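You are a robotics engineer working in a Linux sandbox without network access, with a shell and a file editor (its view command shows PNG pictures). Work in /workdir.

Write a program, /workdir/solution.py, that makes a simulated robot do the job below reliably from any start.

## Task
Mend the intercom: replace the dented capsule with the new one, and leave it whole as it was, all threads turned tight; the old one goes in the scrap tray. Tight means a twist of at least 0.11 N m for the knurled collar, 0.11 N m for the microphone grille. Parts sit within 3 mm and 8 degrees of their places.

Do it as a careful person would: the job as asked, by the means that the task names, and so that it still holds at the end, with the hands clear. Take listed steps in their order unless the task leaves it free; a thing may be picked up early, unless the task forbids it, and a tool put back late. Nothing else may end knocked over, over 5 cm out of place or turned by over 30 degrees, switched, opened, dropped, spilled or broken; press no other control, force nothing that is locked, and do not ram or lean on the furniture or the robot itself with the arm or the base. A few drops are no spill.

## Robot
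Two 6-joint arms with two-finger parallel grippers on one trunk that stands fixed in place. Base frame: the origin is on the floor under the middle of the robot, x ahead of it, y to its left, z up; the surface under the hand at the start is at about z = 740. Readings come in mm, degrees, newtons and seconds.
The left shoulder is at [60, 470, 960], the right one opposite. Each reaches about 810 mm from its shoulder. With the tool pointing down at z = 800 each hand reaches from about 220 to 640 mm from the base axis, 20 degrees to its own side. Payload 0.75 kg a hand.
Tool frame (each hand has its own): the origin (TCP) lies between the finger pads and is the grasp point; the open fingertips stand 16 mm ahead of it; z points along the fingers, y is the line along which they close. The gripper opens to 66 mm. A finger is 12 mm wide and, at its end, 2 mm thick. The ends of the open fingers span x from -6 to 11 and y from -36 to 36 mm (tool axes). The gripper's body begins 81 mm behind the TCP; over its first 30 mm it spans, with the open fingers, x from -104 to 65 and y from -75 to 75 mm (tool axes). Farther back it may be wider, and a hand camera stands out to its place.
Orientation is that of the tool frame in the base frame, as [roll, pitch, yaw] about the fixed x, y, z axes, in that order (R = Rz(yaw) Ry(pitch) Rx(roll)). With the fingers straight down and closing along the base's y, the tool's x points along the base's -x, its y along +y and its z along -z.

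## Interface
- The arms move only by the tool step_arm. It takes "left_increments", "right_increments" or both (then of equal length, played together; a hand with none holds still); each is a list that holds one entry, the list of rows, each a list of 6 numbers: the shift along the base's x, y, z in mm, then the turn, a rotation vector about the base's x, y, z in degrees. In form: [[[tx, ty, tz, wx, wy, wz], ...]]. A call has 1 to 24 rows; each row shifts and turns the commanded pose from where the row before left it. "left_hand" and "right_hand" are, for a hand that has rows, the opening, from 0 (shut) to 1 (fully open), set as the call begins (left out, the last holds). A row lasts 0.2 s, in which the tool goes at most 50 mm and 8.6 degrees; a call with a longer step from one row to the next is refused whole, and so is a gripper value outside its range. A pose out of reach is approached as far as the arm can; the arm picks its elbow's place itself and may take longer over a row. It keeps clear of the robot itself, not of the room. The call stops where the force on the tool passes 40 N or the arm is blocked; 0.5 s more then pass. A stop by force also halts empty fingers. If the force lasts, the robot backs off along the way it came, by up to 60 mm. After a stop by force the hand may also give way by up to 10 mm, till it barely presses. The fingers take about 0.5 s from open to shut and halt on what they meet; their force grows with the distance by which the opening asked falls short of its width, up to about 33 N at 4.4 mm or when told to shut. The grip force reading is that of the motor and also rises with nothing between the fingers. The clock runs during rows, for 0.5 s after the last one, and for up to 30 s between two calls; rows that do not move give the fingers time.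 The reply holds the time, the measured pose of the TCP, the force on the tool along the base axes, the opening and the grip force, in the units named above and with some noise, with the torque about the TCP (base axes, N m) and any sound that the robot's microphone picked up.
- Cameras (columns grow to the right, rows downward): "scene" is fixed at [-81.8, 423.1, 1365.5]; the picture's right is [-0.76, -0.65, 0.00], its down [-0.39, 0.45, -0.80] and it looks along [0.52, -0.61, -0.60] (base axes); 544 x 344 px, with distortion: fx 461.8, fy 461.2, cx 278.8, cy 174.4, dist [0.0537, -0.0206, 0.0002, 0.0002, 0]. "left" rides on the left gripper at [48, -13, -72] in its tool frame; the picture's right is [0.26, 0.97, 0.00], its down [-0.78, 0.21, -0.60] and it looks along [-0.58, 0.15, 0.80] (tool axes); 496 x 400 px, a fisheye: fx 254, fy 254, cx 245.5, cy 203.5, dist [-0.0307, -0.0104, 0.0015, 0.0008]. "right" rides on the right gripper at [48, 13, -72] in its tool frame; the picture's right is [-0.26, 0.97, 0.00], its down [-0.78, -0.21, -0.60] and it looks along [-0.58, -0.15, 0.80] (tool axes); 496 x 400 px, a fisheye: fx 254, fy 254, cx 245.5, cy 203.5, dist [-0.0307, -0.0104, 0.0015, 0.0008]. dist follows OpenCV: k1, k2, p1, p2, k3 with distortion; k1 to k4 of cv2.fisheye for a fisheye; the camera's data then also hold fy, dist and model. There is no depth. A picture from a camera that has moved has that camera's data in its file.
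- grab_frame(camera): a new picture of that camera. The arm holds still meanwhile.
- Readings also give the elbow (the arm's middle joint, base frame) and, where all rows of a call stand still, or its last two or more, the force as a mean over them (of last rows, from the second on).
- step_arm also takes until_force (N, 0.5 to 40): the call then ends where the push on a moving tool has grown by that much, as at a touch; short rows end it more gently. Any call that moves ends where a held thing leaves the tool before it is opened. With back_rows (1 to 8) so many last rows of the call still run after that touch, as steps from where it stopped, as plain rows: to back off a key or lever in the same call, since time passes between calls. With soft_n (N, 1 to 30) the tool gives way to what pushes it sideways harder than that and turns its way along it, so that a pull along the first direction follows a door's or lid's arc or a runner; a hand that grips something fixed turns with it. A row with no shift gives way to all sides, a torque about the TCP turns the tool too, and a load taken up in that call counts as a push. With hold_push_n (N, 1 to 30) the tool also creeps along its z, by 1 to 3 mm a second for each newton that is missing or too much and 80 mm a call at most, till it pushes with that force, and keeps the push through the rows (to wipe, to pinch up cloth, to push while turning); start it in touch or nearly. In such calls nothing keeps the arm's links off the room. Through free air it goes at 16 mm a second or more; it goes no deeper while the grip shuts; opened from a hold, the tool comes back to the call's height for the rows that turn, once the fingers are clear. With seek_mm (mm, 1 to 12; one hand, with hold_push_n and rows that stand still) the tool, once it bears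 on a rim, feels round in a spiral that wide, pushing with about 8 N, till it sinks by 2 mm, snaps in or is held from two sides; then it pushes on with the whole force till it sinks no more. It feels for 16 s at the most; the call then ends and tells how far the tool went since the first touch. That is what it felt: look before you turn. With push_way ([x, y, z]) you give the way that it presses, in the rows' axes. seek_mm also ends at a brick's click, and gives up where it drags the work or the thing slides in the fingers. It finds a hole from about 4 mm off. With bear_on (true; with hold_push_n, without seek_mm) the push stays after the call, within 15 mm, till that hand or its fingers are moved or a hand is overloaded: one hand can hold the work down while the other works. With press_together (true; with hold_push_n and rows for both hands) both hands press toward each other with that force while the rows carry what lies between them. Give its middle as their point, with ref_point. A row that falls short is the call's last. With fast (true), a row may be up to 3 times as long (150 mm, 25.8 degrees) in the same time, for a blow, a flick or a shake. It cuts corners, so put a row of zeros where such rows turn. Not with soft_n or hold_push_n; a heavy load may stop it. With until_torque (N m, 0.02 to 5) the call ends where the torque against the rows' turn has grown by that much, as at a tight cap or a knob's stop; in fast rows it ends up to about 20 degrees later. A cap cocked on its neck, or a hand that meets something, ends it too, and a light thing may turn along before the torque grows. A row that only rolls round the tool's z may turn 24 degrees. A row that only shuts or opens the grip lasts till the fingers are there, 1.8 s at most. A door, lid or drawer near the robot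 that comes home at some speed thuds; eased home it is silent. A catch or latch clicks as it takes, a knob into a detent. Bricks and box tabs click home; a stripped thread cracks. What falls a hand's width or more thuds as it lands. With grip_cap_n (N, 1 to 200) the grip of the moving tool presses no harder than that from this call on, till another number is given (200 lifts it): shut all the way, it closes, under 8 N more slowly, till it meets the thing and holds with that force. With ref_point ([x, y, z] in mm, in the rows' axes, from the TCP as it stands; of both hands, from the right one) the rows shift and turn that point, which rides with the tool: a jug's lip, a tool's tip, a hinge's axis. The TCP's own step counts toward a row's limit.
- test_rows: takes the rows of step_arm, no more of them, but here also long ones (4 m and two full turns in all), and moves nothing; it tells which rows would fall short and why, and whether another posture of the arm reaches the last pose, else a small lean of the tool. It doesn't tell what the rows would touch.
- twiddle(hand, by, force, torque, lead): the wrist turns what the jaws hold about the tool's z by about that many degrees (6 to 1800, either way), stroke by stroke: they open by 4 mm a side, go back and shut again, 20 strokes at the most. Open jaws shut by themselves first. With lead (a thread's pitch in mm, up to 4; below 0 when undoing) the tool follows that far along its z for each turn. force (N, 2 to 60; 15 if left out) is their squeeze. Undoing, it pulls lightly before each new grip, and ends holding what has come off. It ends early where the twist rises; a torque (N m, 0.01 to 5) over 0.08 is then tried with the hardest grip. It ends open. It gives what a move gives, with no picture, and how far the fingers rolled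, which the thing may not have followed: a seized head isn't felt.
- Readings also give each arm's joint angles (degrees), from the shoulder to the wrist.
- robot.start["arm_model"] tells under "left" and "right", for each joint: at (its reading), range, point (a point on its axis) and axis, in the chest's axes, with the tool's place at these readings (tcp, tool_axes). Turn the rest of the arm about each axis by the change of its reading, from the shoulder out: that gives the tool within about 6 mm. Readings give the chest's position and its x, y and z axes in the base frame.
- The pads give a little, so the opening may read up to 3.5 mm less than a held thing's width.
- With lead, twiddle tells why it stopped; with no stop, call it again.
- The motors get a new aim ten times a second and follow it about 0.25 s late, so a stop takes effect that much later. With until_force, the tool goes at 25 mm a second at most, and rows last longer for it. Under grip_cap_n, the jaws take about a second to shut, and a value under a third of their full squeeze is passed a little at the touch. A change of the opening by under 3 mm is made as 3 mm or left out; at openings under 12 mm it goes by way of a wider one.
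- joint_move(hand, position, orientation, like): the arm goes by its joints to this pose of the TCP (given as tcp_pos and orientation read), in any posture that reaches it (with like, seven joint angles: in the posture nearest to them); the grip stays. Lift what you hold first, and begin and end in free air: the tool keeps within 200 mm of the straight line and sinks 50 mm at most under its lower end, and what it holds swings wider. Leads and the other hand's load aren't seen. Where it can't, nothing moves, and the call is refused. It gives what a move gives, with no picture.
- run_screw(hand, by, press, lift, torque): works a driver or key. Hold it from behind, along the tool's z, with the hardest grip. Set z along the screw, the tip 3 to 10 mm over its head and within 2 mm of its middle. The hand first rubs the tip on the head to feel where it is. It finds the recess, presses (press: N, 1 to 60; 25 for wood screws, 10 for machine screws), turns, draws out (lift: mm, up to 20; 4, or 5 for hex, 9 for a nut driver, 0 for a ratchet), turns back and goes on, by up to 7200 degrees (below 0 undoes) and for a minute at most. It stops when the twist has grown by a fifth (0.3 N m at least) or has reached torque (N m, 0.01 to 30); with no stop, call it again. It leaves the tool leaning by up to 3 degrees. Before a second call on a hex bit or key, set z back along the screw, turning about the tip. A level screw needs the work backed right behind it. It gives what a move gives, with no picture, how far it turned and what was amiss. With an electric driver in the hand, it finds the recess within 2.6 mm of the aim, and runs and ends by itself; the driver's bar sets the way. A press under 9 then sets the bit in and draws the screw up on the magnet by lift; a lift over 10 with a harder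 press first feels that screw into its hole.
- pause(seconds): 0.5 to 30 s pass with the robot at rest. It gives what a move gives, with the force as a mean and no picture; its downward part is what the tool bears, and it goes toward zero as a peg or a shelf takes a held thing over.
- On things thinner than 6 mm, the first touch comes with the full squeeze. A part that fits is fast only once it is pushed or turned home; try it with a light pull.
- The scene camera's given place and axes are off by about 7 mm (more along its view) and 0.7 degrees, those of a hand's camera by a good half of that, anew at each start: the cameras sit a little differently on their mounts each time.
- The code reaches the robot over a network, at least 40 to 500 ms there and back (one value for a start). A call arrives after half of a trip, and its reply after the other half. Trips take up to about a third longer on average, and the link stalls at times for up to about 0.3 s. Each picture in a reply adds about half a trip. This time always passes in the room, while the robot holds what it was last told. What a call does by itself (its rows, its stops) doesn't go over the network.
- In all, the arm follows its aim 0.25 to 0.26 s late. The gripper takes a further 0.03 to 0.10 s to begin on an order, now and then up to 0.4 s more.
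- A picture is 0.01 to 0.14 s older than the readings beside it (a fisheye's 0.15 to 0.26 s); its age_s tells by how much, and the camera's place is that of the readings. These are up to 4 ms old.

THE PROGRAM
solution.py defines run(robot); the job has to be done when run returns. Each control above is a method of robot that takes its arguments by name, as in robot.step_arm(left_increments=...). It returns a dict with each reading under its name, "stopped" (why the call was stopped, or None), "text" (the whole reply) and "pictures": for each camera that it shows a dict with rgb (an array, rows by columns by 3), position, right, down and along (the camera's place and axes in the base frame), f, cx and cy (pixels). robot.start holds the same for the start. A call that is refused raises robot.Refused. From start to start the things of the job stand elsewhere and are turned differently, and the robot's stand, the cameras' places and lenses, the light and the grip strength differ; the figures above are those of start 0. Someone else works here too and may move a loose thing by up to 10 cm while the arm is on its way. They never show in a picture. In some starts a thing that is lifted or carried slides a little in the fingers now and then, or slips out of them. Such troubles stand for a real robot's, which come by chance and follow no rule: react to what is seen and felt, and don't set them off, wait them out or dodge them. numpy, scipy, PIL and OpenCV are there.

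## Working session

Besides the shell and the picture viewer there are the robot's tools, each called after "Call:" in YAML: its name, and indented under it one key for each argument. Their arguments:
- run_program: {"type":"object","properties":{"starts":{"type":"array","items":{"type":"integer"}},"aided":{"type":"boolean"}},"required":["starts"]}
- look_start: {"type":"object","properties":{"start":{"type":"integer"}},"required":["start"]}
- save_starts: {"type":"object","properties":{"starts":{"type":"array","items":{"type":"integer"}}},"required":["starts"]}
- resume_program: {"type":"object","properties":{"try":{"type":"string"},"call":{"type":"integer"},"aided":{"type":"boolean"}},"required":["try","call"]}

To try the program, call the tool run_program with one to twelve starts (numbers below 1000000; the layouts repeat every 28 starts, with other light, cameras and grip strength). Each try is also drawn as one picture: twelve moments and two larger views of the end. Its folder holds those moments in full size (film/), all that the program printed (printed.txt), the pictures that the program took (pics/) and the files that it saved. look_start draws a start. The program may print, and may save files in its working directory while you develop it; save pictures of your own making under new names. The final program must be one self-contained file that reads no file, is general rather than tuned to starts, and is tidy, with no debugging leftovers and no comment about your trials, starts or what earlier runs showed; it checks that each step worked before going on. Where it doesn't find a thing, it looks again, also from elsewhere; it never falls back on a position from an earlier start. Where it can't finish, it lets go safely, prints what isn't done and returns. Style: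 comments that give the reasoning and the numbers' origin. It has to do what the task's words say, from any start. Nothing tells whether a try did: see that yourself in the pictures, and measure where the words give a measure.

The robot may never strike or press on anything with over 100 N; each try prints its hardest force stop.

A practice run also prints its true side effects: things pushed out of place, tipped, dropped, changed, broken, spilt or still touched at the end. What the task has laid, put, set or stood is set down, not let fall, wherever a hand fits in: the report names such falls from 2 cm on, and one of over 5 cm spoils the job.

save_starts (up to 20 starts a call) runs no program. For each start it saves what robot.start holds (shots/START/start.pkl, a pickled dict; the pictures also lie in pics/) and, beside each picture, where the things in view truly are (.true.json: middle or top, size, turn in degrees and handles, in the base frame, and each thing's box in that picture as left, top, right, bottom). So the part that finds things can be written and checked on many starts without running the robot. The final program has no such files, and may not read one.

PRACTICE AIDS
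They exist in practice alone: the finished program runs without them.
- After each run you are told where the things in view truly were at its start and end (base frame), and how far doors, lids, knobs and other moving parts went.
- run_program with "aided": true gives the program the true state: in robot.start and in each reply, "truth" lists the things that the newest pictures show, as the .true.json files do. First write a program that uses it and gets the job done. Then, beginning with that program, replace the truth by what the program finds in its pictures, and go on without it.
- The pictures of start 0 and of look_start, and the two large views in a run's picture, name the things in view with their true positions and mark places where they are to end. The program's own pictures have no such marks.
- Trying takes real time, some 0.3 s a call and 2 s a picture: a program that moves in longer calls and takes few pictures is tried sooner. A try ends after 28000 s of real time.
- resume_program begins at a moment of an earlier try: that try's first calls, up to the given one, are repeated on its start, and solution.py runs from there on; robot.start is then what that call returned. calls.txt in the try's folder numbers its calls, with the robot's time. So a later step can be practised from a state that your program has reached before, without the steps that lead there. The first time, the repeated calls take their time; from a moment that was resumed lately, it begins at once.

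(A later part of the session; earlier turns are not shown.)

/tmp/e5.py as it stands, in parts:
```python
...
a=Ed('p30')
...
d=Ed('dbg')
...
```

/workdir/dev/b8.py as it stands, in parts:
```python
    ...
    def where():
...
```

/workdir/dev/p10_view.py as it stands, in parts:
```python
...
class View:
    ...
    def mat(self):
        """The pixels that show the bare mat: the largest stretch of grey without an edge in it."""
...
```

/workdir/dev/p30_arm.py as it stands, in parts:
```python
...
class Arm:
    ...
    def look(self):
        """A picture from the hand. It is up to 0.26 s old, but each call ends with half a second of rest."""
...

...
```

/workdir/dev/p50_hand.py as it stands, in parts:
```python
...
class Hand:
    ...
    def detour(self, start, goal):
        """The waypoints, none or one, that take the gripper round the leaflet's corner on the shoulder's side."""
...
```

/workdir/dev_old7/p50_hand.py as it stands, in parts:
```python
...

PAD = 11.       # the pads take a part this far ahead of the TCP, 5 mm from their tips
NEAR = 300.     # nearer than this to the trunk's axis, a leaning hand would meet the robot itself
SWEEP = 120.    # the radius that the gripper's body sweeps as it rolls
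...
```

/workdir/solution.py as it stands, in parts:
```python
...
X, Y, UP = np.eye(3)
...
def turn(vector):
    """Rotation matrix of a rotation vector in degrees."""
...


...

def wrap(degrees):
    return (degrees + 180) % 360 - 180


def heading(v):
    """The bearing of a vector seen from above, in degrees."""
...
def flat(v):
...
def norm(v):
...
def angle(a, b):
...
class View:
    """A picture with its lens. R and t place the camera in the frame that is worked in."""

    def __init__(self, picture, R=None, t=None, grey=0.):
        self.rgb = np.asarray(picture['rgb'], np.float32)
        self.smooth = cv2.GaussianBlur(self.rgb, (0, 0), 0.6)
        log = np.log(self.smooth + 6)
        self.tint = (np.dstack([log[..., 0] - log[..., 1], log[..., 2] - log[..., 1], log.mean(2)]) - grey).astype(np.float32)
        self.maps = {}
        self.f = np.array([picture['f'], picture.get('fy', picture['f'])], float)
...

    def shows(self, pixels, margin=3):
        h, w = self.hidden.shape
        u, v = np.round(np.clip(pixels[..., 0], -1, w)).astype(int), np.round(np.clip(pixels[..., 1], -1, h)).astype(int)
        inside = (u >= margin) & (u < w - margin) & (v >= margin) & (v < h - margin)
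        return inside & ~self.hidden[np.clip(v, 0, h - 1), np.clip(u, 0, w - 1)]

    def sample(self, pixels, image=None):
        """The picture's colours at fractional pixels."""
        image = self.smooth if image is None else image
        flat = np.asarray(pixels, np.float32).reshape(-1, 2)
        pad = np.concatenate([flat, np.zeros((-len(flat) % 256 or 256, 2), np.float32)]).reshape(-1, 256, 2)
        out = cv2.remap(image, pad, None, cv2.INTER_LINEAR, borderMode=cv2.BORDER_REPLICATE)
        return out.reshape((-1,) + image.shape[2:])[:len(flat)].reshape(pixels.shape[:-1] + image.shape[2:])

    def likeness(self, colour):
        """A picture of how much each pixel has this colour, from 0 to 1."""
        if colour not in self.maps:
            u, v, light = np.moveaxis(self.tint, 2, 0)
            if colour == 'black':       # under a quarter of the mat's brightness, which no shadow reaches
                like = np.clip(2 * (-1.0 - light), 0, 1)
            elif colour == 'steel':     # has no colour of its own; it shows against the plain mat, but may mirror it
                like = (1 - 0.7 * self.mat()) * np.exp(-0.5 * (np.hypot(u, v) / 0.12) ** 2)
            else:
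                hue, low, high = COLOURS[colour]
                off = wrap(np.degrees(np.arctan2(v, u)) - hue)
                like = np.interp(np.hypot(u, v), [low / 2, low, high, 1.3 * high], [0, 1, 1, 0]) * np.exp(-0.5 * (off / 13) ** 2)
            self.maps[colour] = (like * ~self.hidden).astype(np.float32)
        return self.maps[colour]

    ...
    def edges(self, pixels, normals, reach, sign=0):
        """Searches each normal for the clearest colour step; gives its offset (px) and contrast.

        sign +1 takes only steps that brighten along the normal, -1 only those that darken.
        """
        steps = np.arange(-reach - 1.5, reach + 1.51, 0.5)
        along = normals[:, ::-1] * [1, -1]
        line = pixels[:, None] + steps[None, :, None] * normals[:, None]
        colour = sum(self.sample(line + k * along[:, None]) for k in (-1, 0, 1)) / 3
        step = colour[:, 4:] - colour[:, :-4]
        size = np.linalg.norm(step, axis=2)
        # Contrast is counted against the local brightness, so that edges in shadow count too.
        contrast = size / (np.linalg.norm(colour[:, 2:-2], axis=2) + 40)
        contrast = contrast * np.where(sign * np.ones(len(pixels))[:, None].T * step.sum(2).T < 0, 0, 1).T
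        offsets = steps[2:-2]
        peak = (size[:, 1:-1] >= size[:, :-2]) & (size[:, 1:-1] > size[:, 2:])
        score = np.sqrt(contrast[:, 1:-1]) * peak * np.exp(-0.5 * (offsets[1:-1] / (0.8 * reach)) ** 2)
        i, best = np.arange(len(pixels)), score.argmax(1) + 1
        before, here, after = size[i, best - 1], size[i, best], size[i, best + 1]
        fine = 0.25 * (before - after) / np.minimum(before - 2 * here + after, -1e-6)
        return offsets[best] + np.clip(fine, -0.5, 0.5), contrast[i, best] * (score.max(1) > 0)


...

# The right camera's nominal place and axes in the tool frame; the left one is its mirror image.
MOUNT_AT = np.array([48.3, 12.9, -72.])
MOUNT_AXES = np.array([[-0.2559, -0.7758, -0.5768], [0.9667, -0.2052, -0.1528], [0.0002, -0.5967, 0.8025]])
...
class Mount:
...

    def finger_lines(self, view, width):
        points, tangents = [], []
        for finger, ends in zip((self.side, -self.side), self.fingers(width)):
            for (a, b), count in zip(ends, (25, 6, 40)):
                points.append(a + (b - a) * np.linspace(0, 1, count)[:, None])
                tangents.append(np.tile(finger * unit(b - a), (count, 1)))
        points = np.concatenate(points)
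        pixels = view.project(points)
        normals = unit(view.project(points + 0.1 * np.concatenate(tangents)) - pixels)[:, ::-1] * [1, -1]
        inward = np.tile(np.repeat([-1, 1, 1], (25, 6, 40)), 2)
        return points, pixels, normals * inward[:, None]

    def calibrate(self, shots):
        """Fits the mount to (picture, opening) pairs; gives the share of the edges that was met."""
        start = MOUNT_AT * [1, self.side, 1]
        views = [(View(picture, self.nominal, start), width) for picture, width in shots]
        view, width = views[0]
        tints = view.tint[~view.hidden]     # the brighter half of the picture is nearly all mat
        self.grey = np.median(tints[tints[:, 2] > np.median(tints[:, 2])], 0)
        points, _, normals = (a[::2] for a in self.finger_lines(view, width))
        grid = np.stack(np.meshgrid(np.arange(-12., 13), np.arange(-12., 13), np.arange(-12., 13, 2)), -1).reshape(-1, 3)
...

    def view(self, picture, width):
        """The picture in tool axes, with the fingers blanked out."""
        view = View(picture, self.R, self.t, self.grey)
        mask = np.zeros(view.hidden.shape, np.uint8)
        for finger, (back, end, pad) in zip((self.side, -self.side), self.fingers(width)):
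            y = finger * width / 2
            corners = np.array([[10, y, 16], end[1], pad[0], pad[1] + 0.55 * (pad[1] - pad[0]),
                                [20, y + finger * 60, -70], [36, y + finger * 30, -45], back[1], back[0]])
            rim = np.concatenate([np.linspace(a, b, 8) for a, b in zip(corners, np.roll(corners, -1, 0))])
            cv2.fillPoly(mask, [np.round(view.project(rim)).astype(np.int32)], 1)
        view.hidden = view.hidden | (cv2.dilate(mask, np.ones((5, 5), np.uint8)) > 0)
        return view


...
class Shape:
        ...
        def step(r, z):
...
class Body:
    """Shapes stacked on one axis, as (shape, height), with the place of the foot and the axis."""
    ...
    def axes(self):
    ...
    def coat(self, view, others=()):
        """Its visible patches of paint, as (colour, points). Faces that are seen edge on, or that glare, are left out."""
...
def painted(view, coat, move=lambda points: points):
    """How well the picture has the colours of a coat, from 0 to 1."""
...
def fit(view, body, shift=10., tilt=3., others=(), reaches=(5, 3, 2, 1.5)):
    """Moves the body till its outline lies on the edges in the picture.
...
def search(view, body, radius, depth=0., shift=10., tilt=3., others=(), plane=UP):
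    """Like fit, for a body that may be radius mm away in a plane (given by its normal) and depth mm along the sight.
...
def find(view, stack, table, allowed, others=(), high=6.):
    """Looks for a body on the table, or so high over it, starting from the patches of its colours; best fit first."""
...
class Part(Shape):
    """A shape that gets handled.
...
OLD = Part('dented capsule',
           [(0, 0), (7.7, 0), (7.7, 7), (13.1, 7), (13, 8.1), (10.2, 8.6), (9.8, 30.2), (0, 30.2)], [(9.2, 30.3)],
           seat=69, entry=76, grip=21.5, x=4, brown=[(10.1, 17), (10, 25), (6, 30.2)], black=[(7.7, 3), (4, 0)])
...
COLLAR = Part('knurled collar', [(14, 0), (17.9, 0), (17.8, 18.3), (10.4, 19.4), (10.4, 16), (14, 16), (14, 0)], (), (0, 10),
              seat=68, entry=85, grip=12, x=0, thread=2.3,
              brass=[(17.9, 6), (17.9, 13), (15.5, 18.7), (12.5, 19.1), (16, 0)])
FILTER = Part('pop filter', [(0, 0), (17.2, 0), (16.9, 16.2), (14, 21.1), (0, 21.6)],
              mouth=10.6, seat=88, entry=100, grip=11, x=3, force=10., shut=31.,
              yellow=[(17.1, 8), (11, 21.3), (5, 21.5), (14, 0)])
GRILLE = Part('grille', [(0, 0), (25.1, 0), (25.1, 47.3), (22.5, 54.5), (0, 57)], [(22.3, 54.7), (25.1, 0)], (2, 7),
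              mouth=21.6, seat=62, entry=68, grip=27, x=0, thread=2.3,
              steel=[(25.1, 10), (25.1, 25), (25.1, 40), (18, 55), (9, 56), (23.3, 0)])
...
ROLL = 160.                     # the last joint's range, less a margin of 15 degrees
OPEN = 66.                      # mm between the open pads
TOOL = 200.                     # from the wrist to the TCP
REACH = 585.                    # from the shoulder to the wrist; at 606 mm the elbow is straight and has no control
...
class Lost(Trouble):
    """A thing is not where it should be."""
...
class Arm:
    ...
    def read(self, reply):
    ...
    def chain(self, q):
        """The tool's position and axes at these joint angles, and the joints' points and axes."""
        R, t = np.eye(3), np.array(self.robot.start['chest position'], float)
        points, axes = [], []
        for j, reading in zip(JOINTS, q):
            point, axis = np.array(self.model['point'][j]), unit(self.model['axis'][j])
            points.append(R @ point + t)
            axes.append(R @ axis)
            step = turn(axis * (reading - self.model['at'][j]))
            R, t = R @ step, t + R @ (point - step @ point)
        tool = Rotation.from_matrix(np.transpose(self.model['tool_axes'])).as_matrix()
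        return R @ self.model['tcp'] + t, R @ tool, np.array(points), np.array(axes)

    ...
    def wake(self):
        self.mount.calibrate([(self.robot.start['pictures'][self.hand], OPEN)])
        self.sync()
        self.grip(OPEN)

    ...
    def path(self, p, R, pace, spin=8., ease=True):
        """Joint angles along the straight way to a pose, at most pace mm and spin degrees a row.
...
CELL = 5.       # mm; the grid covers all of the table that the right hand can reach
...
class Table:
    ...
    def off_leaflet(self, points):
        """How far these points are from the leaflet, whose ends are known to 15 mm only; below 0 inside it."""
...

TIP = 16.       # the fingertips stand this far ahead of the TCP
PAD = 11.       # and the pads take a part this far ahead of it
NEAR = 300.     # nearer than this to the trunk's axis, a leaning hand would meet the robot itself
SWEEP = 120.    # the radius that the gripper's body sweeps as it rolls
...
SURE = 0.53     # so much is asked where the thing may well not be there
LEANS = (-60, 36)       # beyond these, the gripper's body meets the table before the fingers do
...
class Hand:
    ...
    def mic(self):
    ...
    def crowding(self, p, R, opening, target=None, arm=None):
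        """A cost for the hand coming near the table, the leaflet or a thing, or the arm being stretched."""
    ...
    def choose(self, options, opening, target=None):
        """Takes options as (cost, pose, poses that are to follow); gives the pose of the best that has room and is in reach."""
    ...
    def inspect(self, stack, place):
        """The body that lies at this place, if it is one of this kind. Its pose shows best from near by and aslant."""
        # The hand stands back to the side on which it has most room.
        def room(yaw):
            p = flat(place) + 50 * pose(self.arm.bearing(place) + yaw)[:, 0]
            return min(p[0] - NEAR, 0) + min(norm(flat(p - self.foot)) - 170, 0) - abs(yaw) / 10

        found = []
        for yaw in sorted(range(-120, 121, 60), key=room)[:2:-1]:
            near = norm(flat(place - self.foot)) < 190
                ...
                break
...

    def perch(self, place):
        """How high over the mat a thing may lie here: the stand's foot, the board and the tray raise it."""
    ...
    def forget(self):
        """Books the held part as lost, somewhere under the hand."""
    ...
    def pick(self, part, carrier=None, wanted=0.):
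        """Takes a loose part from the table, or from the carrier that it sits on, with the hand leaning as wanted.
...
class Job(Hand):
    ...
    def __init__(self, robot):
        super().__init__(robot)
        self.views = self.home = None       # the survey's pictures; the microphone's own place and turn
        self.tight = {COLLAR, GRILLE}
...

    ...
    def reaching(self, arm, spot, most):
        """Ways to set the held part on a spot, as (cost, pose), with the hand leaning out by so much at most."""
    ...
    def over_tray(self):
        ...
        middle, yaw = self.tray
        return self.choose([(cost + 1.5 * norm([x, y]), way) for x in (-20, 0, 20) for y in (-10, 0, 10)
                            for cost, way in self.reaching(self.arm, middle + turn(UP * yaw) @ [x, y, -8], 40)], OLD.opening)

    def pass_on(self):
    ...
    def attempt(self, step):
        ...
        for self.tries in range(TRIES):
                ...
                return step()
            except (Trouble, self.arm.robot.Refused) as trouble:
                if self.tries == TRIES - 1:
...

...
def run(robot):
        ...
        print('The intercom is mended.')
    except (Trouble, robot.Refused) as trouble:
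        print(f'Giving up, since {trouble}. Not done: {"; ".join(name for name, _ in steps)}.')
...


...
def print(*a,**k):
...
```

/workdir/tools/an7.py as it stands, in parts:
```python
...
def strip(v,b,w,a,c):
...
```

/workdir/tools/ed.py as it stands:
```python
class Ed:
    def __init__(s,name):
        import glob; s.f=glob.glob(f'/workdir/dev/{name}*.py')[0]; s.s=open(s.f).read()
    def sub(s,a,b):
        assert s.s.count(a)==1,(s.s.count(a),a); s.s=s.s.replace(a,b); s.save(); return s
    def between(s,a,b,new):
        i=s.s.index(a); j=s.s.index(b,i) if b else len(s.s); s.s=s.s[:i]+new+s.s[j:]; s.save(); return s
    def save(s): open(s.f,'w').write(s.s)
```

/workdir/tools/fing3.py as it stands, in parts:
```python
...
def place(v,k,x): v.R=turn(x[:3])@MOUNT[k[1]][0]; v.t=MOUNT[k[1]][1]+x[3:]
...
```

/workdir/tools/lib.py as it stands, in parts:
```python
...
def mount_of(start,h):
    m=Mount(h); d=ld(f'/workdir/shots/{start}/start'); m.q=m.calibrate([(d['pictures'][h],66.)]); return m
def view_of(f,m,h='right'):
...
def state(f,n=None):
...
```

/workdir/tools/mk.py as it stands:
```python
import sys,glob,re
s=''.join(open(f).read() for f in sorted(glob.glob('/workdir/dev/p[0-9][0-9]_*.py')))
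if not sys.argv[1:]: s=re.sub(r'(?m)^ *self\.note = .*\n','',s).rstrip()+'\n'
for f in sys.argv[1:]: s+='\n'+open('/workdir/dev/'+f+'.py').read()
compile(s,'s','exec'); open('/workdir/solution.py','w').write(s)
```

```bash
cd /workdir && python3 tools/mk.py && cat > tools/tidy.py <<'EOF'
import ast,re,collections
s=open('/workdir/solution.py').read(); t=ast.parse(s)
names=collections.Counter(); defs=[]
for n in ast.walk(t):
    if isinstance(n,ast.Name) and isinstance(n.ctx,ast.Load): names[n.id]+=1
    if isinstance(n,ast.Attribute) and isinstance(n.ctx,ast.Load): names[n.attr]+=1
for n in ast.walk(t):
    if isinstance(n,(ast.FunctionDef,ast.ClassDef)) and not names[n.name] and not n.name.startswith('__'): print('unused def',n.name)
    if isinstance(n,ast.Attribute) and isinstance(n.ctx,ast.Store) and not names[n.attr]: print('unused attr',n.attr,n.lineno)
    if isinstance(n,ast.alias) and not names[n.asname or n.name]: print('unused import',n.name)
for n in t.body:
    if isinstance(n,ast.Assign):
        for m in ast.walk(n):
            if isinstance(m,ast.Name) and isinstance(m.ctx,ast.Store) and not names[m.id]: print('unused const',m.id)
for f in ast.walk(t):
    if isinstance(f,ast.FunctionDef):
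        load={m.id for m in ast.walk(f) if isinstance(m,ast.Name) and isinstance(m.ctx,ast.Load)}
        for v in {m.id for m in ast.walk(f) if isinstance(m,ast.Name) and isinstance(m.ctx,ast.Store)}|{a.arg for a in f.args.args}:
            if v not in load and v not in('_','self'): print('unused local',f.name,v)
L=s.split('\n'); print(len(L),'lines; over 120:',sum(len(l)>120 for l in L),'over 125:',[(i+1,len(l)) for i,l in enumerate(L) if len(l)>125])
for i,l in enumerate(L):
    if re.search(r'\b(trial|debug|TODO|earlier run|start \d|practice|aided|truth|open\(|pickle)',l): print('word',i+1,l.strip())
EOF
python3 tools/tidy.py; python3 -m pyflakes solution.py 2>&1 | head -3
```

```text
1968 lines; over 120: 28 over 125: [(78, 126), (147, 129), (1075, 128), (1292, 127), (1337, 131), (1357, 127), (1826, 136), (1827, 136)]
python3.13: No module named pyflakes
```

```bash
cd /workdir && grep -n "\.shape\b" dev/p[3-6]*.py | head; grep -n "fisheye\|View(" dev/p*.py; awk 'length>120{print FILENAME":"FNR": "$0}' dev/p*.py | cut -c1-175
```

```text
dev/p30_arm.py:22:        self.shape = shape
dev/p40_scene.py:85:        index = np.clip(np.round((points - GRID[0, 0])[..., :2] / CELL).astype(int), 0, np.array(grid.shape) - 1)
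dev/p10_view.py:21:        self.fisheye = picture.get('model') == 'fisheye'
dev/p10_view.py:27:        if self.fisheye:
dev/p10_view.py:35:        if self.fisheye:
dev/p10_view.py:43:        r = np.arctan2(side, p[..., 2]) if self.fisheye else side / np.maximum(p[..., 2], 1e-6)
dev/p10_view.py:52:        off = r if self.fisheye else np.arctan(r)
dev/p15_mount.py:47:        views = [(View(picture, self.nominal, start), width) for picture, width in shots]
dev/p15_mount.py:79:        view = View(picture, self.R, self.t, self.grey)
dev/p30_arm.py:316:        given, view = View(picture), self.mount.view(picture, self.width)
dev/p10_view.py:16:         self.tint = (np.dstack([log[..., 0] - log[..., 1], log[..., 2] - log[..., 1], log.mean(2)]) - grey).astype(np.float32)
dev/p10_view.py:62:         u, v = np.round(np.clip(pixels[..., 0], -1, w)).astype(int), np.round(np.clip(pixels[..., 1], -1, h)).astype(int)
dev/p10_view.py:85:                 like = np.interp(np.hypot(u, v), [low / 2, low, high, 1.3 * high], [0, 1, 1, 0]) * np.exp(-0.5 * (off / 13) ** 2)
dev/p10_view.py:94:             plain = (slope < 0.022) & (np.hypot(tint[..., 0], tint[..., 1]) < 0.14) & (tint[..., 2] > -1.3) & ~self.hidden
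dev/p15_mount.py:23:         self.nominal = np.diag([1, self.side, 1]) @ Rotation.from_matrix(MOUNT_AXES).as_matrix() @ np.diag([self.side, 1, 1])
dev/p15_mount.py:52:         grid = np.stack(np.meshgrid(np.arange(-12., 13), np.arange(-12., 13), np.arange(-12., 13, 2)), -1).reshape(-1, 3)
dev/p20_shape.py:105:         """Its visible patches of paint, as (colour, points). Faces that are seen edge on, or that glare, are left out."""
dev/p25_parts.py:37: COLLAR = Part('knurled collar', [(14, 0), (17.9, 0), (17.8, 18.3), (10.4, 19.4), (10.4, 16), (14, 16), (14, 0)], (), (0, 10),
dev/p40_scene.py:68:             band = (depth > (-5 if z else -25)) * (depth < 30) * (out < 40) * np.clip(np.maximum(-depth, out) / CELL, -1, 1)
dev/p50_hand.py:63:             gaps += [np.maximum(np.linalg.norm(flat(points - at), axis=1) - r, points[:, 2] - top) for at, r, top in columns]
dev/p50_hand.py:70:         """Takes options as (cost, pose, poses that are to follow); gives the pose of the best that has room and is in reach."""
dev/p50_hand.py:111:             return min(self.table.off_leaflet(np.linspace(a, b, 20) + 81 * UP).min() for a, b in zip(points, points[1:]))
dev/p50_hand.py:187:             seen = find(view, stack, self.table.z, lambda p: norm(flat(p - place)) < 50, [self.mic()], self.perch(place))
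dev/p50_hand.py:188:             found += [body for body in seen if body.match > SURE and self.table.off_leaflet(body.middle) > body.radius - 15]
dev/p50_hand.py:204:             return (self.table.at(self.table.mat, p) and self.table.off_leaflet(p) > -5 and norm(flat(p - self.foot)) > 35
dev/p50_hand.py:208:         for offset in ((0, 0), (100, 0), (-100, 0), (0, -150), (0, 150), (-120, -150), (-120, 150), (0, -300), (0, 300)):
dev/p50_hand.py:225:             # After the last distance, it is corrected till the miss is within the noise of a picture, or later thrice that.
dev/p50_hand.py:289:                 seen = fit(view, Body(seen.stack, swung.middle - axis * seen.height / 2, axis), (4, 0.3, 4), 0.1, (), (2, 1.5))
dev/p50_hand.py:293:         elif part.shut and (beyond or painted(view, self.held.coat(view)) < 0.1):   # these fingers don't close on the loss
dev/p50_hand.py:334:             ways = [(100 * (flip or tipped - lean + LEANS[0] > part.slant - 4) + abs(lean - LEANS[1] * (not flip)) + 5 * abs(side),
dev/p50_hand.py:354:         """Options to let the held part go within slant degrees of being so far tipped; lying, it must be fit to be righted."""
dev/p60_job.py:62:                 errors.append(wrap(heading(self.foot - p) - heading(view.on_plane(view.project(seen.foot), self.foot) - p)))
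dev/p60_job.py:223:         """Centres the held part over the stand by sight, but for `aside`, and lowers it; tells if it got to its place."""
dev/p60_job.py:384:                             for cost, way in self.reaching(self.arm, middle + turn(UP * yaw) @ [x, y, -8], 40)], OLD.opening)
dev/p60_job.py:392:                 self.pick(OLD, wanted=-15)      # then it is near enough upright with the hand leaning by 0 to 30 degrees
dev/p60_job.py:395:                 taking = min(cost + self.crowding(*way, OLD.opening, arm=self.idle) for cost, way in self.reaching(self.idle, spot, 30))
dev/p60_job.py:396:                 options += [(cost + taking + 3 * angle(way[1] @ self.held.axis, UP), way) for cost, way in self.reaching(arm, spot, 30)]
dev/p60_job.py:443:                 + [(f'take off the {part.name}', partial(self.take_off, part)) for part in (GRILLE, FILTER, COLLAR, OLD)]
```

```bash
cd /workdir && rm -rf dev_old8 && cp -r dev dev_old8 && python3 - <<'EOF'
import sys; sys.path.insert(0,'tools')
from ed import Ed
e=Ed('p00')
e.s='''"""Mends the intercom: takes its microphone apart, swaps the dented capsule for the new one and builds it up again.

The arm's readings are off by millimetres and degrees, so the hand's camera guides every move: each part
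is a turned body whose outline is fitted to the picture, and that same picture shows the fingers and
what they hold. Each step checks its result, and is tried again from whatever state a mishap has left.
Lengths are in mm, angles in degrees, forces in N.
"""
'''+e.s; e.save()
e=Ed('p10')
e.between('    """A picture with its lens.','    def shows(self','''    """A picture from a hand's fisheye camera. R and t place the camera in the frame that is worked in."""

    def __init__(self, picture, R, t, grey=0.):
        self.R, self.t = R, np.array(t, float)
        self.f = np.array([picture['f'], picture['fy']], float)
        self.c = np.array([picture['cx'], picture['cy']], float)
        self.k = np.asarray(picture['dist'], float)
        self.rgb = np.asarray(picture['rgb'], np.float32)
        self.smooth = cv2.GaussianBlur(self.rgb, (0, 0), 0.6)
        log = np.log(self.smooth + 6)
        tint = np.dstack([log[..., 0] - log[..., 1], log[..., 2] - log[..., 1], log.mean(2)])
        self.tint, self.maps, self.slopes = (tint - grey).astype(np.float32), {}, None
        # The lens's image circle ends about 255 px from the centre.
        v, u = np.indices(self.rgb.shape[:2])
        self.hidden = np.hypot(u - self.c[0], v - self.c[1]) > 250

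    def bend(self, off):
        """The lens's radial factor, so many radians off its axis."""
        k, s = self.k, off * off
        return 1 + s * (k[0] + s * (k[1] + s * (k[2] + s * k[3])))

    def project(self, points):
        p = (np.asarray(points, float) - self.t) @ self.R
        side = np.hypot(p[..., 0], p[..., 1]) + 1e-9
        off = np.arctan2(side, p[..., 2])
        return self.c + self.f * p[..., :2] * (off * self.bend(off) / side)[..., None]

    def rays(self, pixels):
        p = (np.asarray(pixels, float) - self.c) / self.f
        off = side = np.hypot(p[..., 0], p[..., 1]) + 1e-9
        for _ in range(8):
            off = side / self.bend(off)
        return np.concatenate([p * (np.sin(off) / side)[..., None], np.cos(off)[..., None]], -1) @ self.R.T

    def on_plane(self, pixels, point):
        """Where the pixels' rays meet the level plane through a point."""
        rays = self.rays(pixels)
        return self.t + rays * ((point[2] - self.t[2]) / rays[..., 2])[..., None]

''')
e.sub("    def shows(self, pixels, margin=3):\n","    def shows(self, pixels, margin=3):\n        \"\"\"Which of the pixels lie in the picture, and not behind a finger.\"\"\"\n")
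e.sub("        u, v = np.round(np.clip(pixels[..., 0], -1, w)).astype(int), np.round(np.clip(pixels[..., 1], -1, h)).astype(int)\n",
      "        u, v = np.moveaxis(np.round(np.clip(pixels, -1, [w, h])).astype(int), -1, 0)\n")
e.between("        flat = np.asarray(pixels, np.float32)","    def likeness","""        listed = np.asarray(pixels, np.float32).reshape(-1, 2)
        # remap wants a block of under 32768 rows and columns, so the list is folded.
        block = np.concatenate([listed, np.zeros((-len(listed) % 256 or 256, 2), np.float32)]).reshape(-1, 256, 2)
        out = cv2.remap(image, block, None, cv2.INTER_LINEAR, borderMode=cv2.BORDER_REPLICATE)
        return out.reshape((-1,) + image.shape[2:])[:len(listed)].reshape(pixels.shape[:-1] + image.shape[2:])

""")
e.sub("                like = np.interp(np.hypot(u, v), [low / 2, low, high, 1.3 * high], [0, 1, 1, 0]) * np.exp(-0.5 * (off / 13) ** 2)\n",
      "                strong = np.interp(np.hypot(u, v), [low / 2, low, high, 1.3 * high], [0, 1, 1, 0])\n                like = strong * np.exp(-0.5 * (off / 13) ** 2)\n")
e.sub("            plain = (slope < 0.022) & (np.hypot(tint[..., 0], tint[..., 1]) < 0.14) & (tint[..., 2] > -1.3) & ~self.hidden\n",
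      "            u, v, light = np.moveaxis(tint, 2, 0)\n            plain = (slope < 0.022) & (np.hypot(u, v) < 0.14) & (light > -1.3) & ~self.hidden\n")
e.sub("""        contrast = size / (np.linalg.norm(colour[:, 2:-2], axis=2) + 40)
        contrast = contrast * np.where(sign * np.ones(len(pixels))[:, None].T * step.sum(2).T < 0, 0, 1).T
""","""        contrast = size / (np.linalg.norm(colour[:, 2:-2], axis=2) + 40) * (sign * step.sum(2) >= 0)
""")
e=Ed('p15')
e.sub("""        self.nominal = np.diag([1, self.side, 1]) @ Rotation.from_matrix(MOUNT_AXES).as_matrix() @ np.diag([self.side, 1, 1])
        self.R, self.t, self.grey = self.nominal, MOUNT_AT * [1, self.side, 1], 0.
""","""        mirror = np.diag([1, self.side, 1])
        self.nominal = mirror @ squared(MOUNT_AXES) @ np.diag([self.side, 1, 1]), mirror @ MOUNT_AT
        (self.R, self.t), self.grey = self.nominal, 0.
""")
e.sub("    def finger_lines(self, view, width):\n","    def finger_lines(self, view, width):\n        \"\"\"Points on the finger edges, their pixels, and their normals toward the dark finger.\"\"\"\n")
e.between("    def calibrate(self, shots):","    def view(self, picture, width):",'''    def calibrate(self, picture):
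        """Fits the mount to a picture of the open fingers, and takes the mat's grey from it."""
        R, t = self.nominal
        view = View(picture, R, t)
        tints = view.tint[~view.hidden]     # the brighter half of the picture is nearly all mat
        self.grey = np.median(tints[tints[:, 2] > np.median(tints[:, 2])], 0)
        # A search over three times the mounts' scatter comes first, then a fit to the edges.
        points, _, normals = (a[::2] for a in self.finger_lines(view, OPEN))
        grid = np.stack(np.meshgrid(*[np.arange(-12., 13, step) for step in (1, 1, 2)]), -1).reshape(-1, 3)
        pixels, light = view.project(points - grid[:, None]), np.log(view.smooth.mean(2) + 10)
        darker = view.sample(pixels - 2.5 * normals, light) - view.sample(pixels + 2.5 * normals, light)
        error = np.r_[grid[np.clip(darker, -0.5, 0.5).mean(1).argmax()], 0, 0, 0]
        prior = 1 / np.r_[4, 4, 4, 0.3, 0.3, 0.3] ** 2      # the mounts' stated scatter, mm and degrees
        for reach in (5, 3, 2, 2):
            view.R, view.t = turn(error[3:]) @ R, t + error[:3]
            points, pixels, normals = self.finger_lines(view, OPEN)
            gap, contrast = view.edges(pixels, normals, reach, -1)
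            moves = list(np.eye(3)) + [np.cross(a, points - view.t) * np.pi / 180 for a in np.eye(3)]
            A = np.stack([((view.project(points - 0.05 * m) - pixels) * normals).sum(1) / 0.05 for m in moves], 1)
            weight, change = (contrast > 0.25) & view.shows(pixels), np.zeros(6)
            for scale in np.geomspace(0.5 * reach, 0.15 * reach, 5):
                w = 0.5 * weight / (1 + ((gap - A @ change) / scale) ** 2)
                change = np.linalg.solve(A.T @ (A * w[:, None]) + np.diag(prior), A.T @ (w * gap) - prior * error)
            error = error + change
        self.R, self.t = turn(error[3:]) @ R, t + error[:3]

''')
e.sub("            corners = np.array([[10, y, 16],","            corners = np.array([[10, y, TIP],")
e.sub("# The right camera's nominal","OPEN = 66.      # between the open pads\nTIP = 16.       # the fingertips stand this far ahead of the TCP\n# The right camera's nominal")
e=Ed('p00')
e.sub("def wrap(degrees):",'''def squared(axes):
    """The rotation nearest to some rounded axes."""
    return Rotation.from_matrix(axes).as_matrix()


def wrap(degrees):''')
e=Ed('p30')
e.sub("OPEN = 66.                      # mm between the open pads\n","")
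e.sub("        self.shape = shape\n","")
e.sub("Rotation.from_matrix(np.transpose(self.model['tool_axes'])).as_matrix()","squared(np.transpose(self.model['tool_axes']))")
e.sub("self.mount.calibrate([(self.robot.start['pictures'][self.hand], OPEN)])","self.mount.calibrate(self.robot.start['pictures'][self.hand])")
e.sub("""        given, view = View(picture), self.mount.view(picture, self.width)
        R = given.R @ self.mount.nominal.T
        view.read = R, given.t - R @ (MOUNT_AT * [1, self.mount.side, 1])
""","""        view, (mount_R, mount_t) = self.mount.view(picture, self.width), self.mount.nominal
        R = squared(np.transpose([picture['right'], picture['down'], picture['along']])) @ mount_R.T
        view.read = R, picture['position'] - R @ mount_t
""")
e=Ed('p20')
e.sub('''"""Its visible patches of paint, as (colour, points). Faces that are seen edge on, or that glare, are left out."""''','''"""Its visible patches of paint, as (colour, points), but for faces that are seen edge on or that glare."""''')
e=Ed('p25')
e.sub("""COLLAR = Part('knurled collar', [(14, 0), (17.9, 0), (17.8, 18.3), (10.4, 19.4), (10.4, 16), (14, 16), (14, 0)], (), (0, 10),""",
"""COLLAR = Part('knurled collar',
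              [(14, 0), (17.9, 0), (17.8, 18.3), (10.4, 19.4), (10.4, 16), (14, 16), (14, 0)], (), (0, 10),""")
e=Ed('p40')
e.sub("""            band = (depth > (-5 if z else -25)) * (depth < 30) * (out < 40) * np.clip(np.maximum(-depth, out) / CELL, -1, 1)
""","""            band = (depth > (-5 if z else -25)) * (depth < 30) * (out < 40)
            band = band * np.clip(np.maximum(-depth, out) / CELL, -1, 1)
""")
e=Ed('p50')
e.sub("TIP = 16.       # the fingertips stand this far ahead of the TCP\nPAD = 11.       # and the pads take a part this far ahead of it\n","PAD = 11.       # the pads take a part this far ahead of the TCP, 5 mm from their tips\n")
e.sub("""            gaps += [np.maximum(np.linalg.norm(flat(points - at), axis=1) - r, points[:, 2] - top) for at, r, top in columns]
""","""            gaps += [np.maximum(np.linalg.norm(flat(points - at), axis=1) - radius, points[:, 2] - top)
                     for at, radius, top in columns]
""")
e.sub('''"""Takes options as (cost, pose, poses that are to follow); gives the pose of the best that has room and is in reach."""''','''"""Of options (cost, pose, poses that are to follow), gives the best pose that has room and is in reach."""''')
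e.sub("""            return min(self.table.off_leaflet(np.linspace(a, b, 20) + 81 * UP).min() for a, b in zip(points, points[1:]))
""","""            return self.table.off_leaflet(np.linspace(points[:-1], points[1:], 20) + 81 * UP).min()
""")
e.sub("""            seen = find(view, stack, self.table.z, lambda p: norm(flat(p - place)) < 50, [self.mic()], self.perch(place))
            found += [body for body in seen if body.match > SURE and self.table.off_leaflet(body.middle) > body.radius - 15]
""","""            found += [body for body in find(view, stack, self.table.z, close, [self.mic()], self.perch(place))
                      if body.match > SURE and self.table.off_leaflet(body.middle) > body.radius - 15]
""")
e.sub("""        # The hand stands back to the side on which it has most room.
        def room(yaw):
""","""        def close(p):
            return norm(flat(p - place)) < 50

        def room(yaw):      # the hand stands back to the side on which it has most room
""")
e.sub("""            return (self.table.at(self.table.mat, p) and self.table.off_leaflet(p) > -5 and norm(flat(p - self.foot)) > 35
""","""            return (self.table.at(self.table.mat, p) and self.table.off_leaflet(p) > -5
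                    and norm(flat(p - self.foot)) > 35
""")
e.sub("""        for offset in ((0, 0), (100, 0), (-100, 0), (0, -150), (0, 150), (-120, -150), (-120, 150), (0, -300), (0, 300)):
""","""        for offset in ((0, 0), (100, 0), (-100, 0), (0, -150), (0, 150),
                       (-120, -150), (-120, 150), (0, -300), (0, 300)):
""")
e.sub("# After the last distance, it is corrected till the miss is within the noise of a picture, or later thrice that.","# At the last distance, it is corrected till the miss is within a picture's noise, or later thrice that.")
e.sub("""                seen = fit(view, Body(seen.stack, swung.middle - axis * seen.height / 2, axis), (4, 0.3, 4), 0.1, (), (2, 1.5))
""","""                slid = Body(seen.stack, swung.middle - axis * seen.height / 2, axis)
                seen = fit(view, slid, (4, 0.3, 4), 0.1, (), (2, 1.5))
""")
e.sub("""        elif part.shut and (beyond or painted(view, self.held.coat(view)) < 0.1):   # these fingers don't close on the loss
            raise Lost(self.forget())
""","""        elif part.shut and (beyond or painted(view, self.held.coat(view)) < 0.1):
            raise Lost(self.forget())       # on soft parts the fingers do not shut, so their opening can't tell
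""")
e.sub("""            ways = [(100 * (flip or tipped - lean + LEANS[0] > part.slant - 4) + abs(lean - LEANS[1] * (not flip)) + 5 * abs(side),
""","""            ways = [(100 * (flip or tipped - lean + LEANS[0] > part.slant - 4)     # these take a further regrip
                     + abs(lean - LEANS[1] * (not flip)) + 5 * abs(side),
""")
e.sub('''"""Options to let the held part go within slant degrees of being so far tipped; lying, it must be fit to be righted."""''','''"""Options to let the held part go so far tipped, within slant degrees; lying, it must be fit to be righted."""''')
e=Ed('p60')
e.sub("""                errors.append(wrap(heading(self.foot - p) - heading(view.on_plane(view.project(seen.foot), self.foot) - p)))
""","""                shown = view.on_plane(view.project(seen.foot), self.foot)
                errors.append(wrap(heading(self.foot - p) - heading(shown - p)))
""")
e.sub('''"""Centres the held part over the stand by sight, but for `aside`, and lowers it; tells if it got to its place."""''','''"""Centres the held part over the stand by sight, but for `aside`, and lowers it; tells if it got home."""''')
e.sub("""        return self.choose([(cost + 1.5 * norm([x, y]), way) for x in (-20, 0, 20) for y in (-10, 0, 10)
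                            for cost, way in self.reaching(self.arm, middle + turn(UP * yaw) @ [x, y, -8], 40)], OLD.opening)
""","""        options = [(cost + 1.5 * norm([x, y]), way) for x in (-20, 0, 20) for y in (-10, 0, 10)
                   for cost, way in self.reaching(self.arm, middle + turn(UP * yaw) @ [x, y, -8], 40)]
        return self.choose(options, OLD.opening)
""")
e.sub("""                self.pick(OLD, wanted=-15)      # then it is near enough upright with the hand leaning by 0 to 30 degrees
""","""                self.pick(OLD, wanted=-15)      # then it is upright enough with the hand leaning by 0 to 30 degrees
""")
e.sub("""                taking = min(cost + self.crowding(*way, OLD.opening, arm=self.idle) for cost, way in self.reaching(self.idle, spot, 30))
                options += [(cost + taking + 3 * angle(way[1] @ self.held.axis, UP), way) for cost, way in self.reaching(arm, spot, 30)]
""","""                taking = min(cost + self.crowding(*way, OLD.opening, arm=self.idle)
                             for cost, way in self.reaching(self.idle, spot, 30))
                options += [(cost + taking + 3 * angle(way[1] @ self.held.axis, UP), way)
                            for cost, way in self.reaching(arm, spot, 30)]
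""")
e.sub("""                + [(f'take off the {part.name}', partial(self.take_off, part)) for part in (GRILLE, FILTER, COLLAR, OLD)]
""","""                + [(f'take off the {part.name}', partial(self.take_off, part))
                   for part in (GRILLE, FILTER, COLLAR, OLD)]
""")
e.sub("""            except (Trouble, self.arm.robot.Refused) as trouble:""","""            except self.mishaps as trouble:""")
e.sub("""        self.views = self.home = None """,'''        # Besides a step that fails and a call that is refused, an odd picture may break the geometry down.
        self.mishaps = Trouble, robot.Refused, ValueError, LookupError
        self.views = self.home = None ''')
e.s=e.s.replace("except (Trouble, robot.Refused) as trouble:","except job.mishaps as trouble:"); e.save()
EOF
grep -n "on_plane\|nominal\|Lost(" dev/p*.py | cut -c1-170; python3 tools/mk.py && python3 tools/tidy.py; awk 'length>120{print FILENAME":"FNR": "$0}' solution.py | cut -c1-175; python3 -c "
import pickle; d=pickle.load(open('shots/0/start.pkl','rb')); print({k:(type(v),v if k!='rgb' else 0) for k,v in d['pictures']['right'].items()})"
```

```text
dev/p10_view.py:44:    def on_plane(self, pixels, point):
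dev/p15_mount.py:5:# The right camera's nominal place and axes in the tool frame; the left one is its mirror image.
dev/p15_mount.py:26:        self.nominal = mirror @ squared(MOUNT_AXES) @ np.diag([self.side, 1, 1]), mirror @ MOUNT_AT
dev/p15_mount.py:27:        (self.R, self.t), self.grey = self.nominal, 0.
dev/p15_mount.py:50:        R, t = self.nominal
dev/p20_shape.py:227:        seeds += [pixel for pixel in pixels if allowed(view.on_plane(pixel, poses[0].middle))][:4]
dev/p20_shape.py:230:            body = pose.moved(np.eye(3), view.on_plane(pixel, pose.middle) - pose.middle)
dev/p30_arm.py:16:class Lost(Trouble):
dev/p30_arm.py:314:        view, (mount_R, mount_t) = self.mount.view(picture, self.width), self.mount.nominal
dev/p40_scene.py:38:            points = view.on_plane(pixels, UP * (table + 12))
dev/p50_hand.py:158:            raise Lost(body.stack[0][0])
dev/p50_hand.py:260:            raise Lost(self.forget())
dev/p50_hand.py:299:            raise Lost(self.forget())       # on soft parts the fingers do not shut, so their opening can't tell
dev/p60_job.py:64:                shown = view.on_plane(view.project(seen.foot), self.foot)
dev/p60_job.py:321:            raise Lost(part)
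1982 lines; over 120: 0 over 125: []
{'position': (<class 'numpy.ndarray'>, array([ 324.6, -174.7, 1070.6])), 'right': (<class 'numpy.ndarray'>, array([ 0.2524,  0.9675, -0.0142])), 'down': (<class 'numpy.ndarray'>, array([ 0.7823, -0.1953,  0.5914])), 'along': (<class 'numpy.ndarray'>, array([ 0.5694, -0.1604, -0.8063])), 'f': (<class 'float'>, 254.0), 'cx': (<class 'float'>, 245.5), 'cy': (<class 'float'>, 203.5), 'fy': (<class 'float'>, 254.0), 'dist': (<class 'numpy.ndarray'>, array([-0.0307, -0.0104,  0.0015,  0.0008])), 'model': (<class 'str'>, 'fisheye'), 'age_s': (<class 'float'>, 0.191), 'rgb': (<class 'numpy.ndarray'>, 0)}
```

```bash
cd /workdir && sed -i "s/m.q=m.calibrate(\[(d\['pictures'\]\[h\],66.)\])/m.calibrate(d['pictures'][h])/" tools/lib.py && cat > /tmp/eq.py <<'EOF'
import glob,pickle,numpy as np
def ns(d):
    g={}; exec(''.join(open(f).read() for f in sorted(glob.glob(f'/workdir/{d}/p[0-9][0-9]_*.py'))),g); return g
O,N=ns('dev_old8'),ns('dev')
class Rb:
    Refused=KeyError
    def __init__(s,n): s.start=pickle.load(open(f'/workdir/shots/{n}/start.pkl','rb'))
    def grab_frame(s,camera): return s.start
for n in (0,3,7,12,23):
    for h in('right','left'):
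        rb=Rb(n); a,b=O['Arm'](rb,h),N['Arm'](rb,h)
        a.mount.calibrate([(rb.start['pictures'][h],66.)]); b.mount.calibrate(rb.start['pictures'][h])
        va,vb=a.look(),b.look()
        fa,fb=[g['find_mic'](v,g['BARE']+[(g['GRILLE'],62)],740) for g,v in((O,va),(N,vb))]
        ca,cb=[g['find'](v,g['NEW'],740,lambda p:True,(),20) for g,v in((O,va),(N,vb))]
        print(n,h,abs(a.mount.t-b.mount.t).max(),abs(a.mount.R-b.mount.R).max(),abs(va.t-vb.t).max(),abs(va.R-vb.R).max(),(va.hidden!=vb.hidden).sum(),(va.mat()!=vb.mat()).sum(),
              [round(float(abs(x.foot-y.foot).max()),6) for x,y in zip(fa+ca[:2],fb+cb[:2])],len(fa)==len(fb))
# detour
import sys; sys.path.insert(0,'/workdir/tools')
from lib import state
j=state('/workdir/runs/072_start85/step3_'+glob.glob('/workdir/runs/072_start85/step3_*')[0].split('step3_')[1],1)
rng=np.random.default_rng(0); c=0
for _ in range(200):
    s,g=[np.array([rng.uniform(250,650),rng.uniform(-600,200),rng.uniform(850,950)]) for _ in 'ab']
    x,y=O['Hand'].detour(j,s,g),N['Hand'].detour(j,s,g); assert len(x)==len(y) and np.allclose(x,y); c+=len(x)
print('detours',c)
EOF
python3 /tmp/eq.py
```

```text
0 right 0.0 0.0 0.0 0.0 0 0 [0.0, 0.0, 0.0, 0.0, 0.0] True
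0 left 0.0 0.0 0.0 0.0 0 0 [0.0, 0.0, 0.0, 0.0] True
3 right 0.0 0.0 0.0 0.0 0 0 [0.0, 0.0, 0.0] True
3 left 0.0 0.0 0.0 0.0 0 0 [0.0, 0.0, 0.0, 0.0] True
7 right 0.0 0.0 0.0 0.0 0 0 [0.0, 0.0, 0.0] True
7 left 0.0 0.0 0.0 0.0 0 0 [0.0, 0.0, 0.0] True
12 right 0.0 0.0 0.0 0.0 0 0 [0.0, 0.0, 0.0, 0.0] True
12 left 0.0 0.0 0.0 0.0 0 0 [0.0, 0.0, 0.0] True
23 right 0.0 0.0 0.0 0.0 0 0 [0.0, 0.0, 0.0, 0.0] True
23 left 0.0 0.0 0.0 0.0 0 0 [0.0, 0.0, 0.0, 0.0] True
detours 16
```

```bash
cd /workdir && python3 tools/mk.py dbg go
```

```text
(no output)
```

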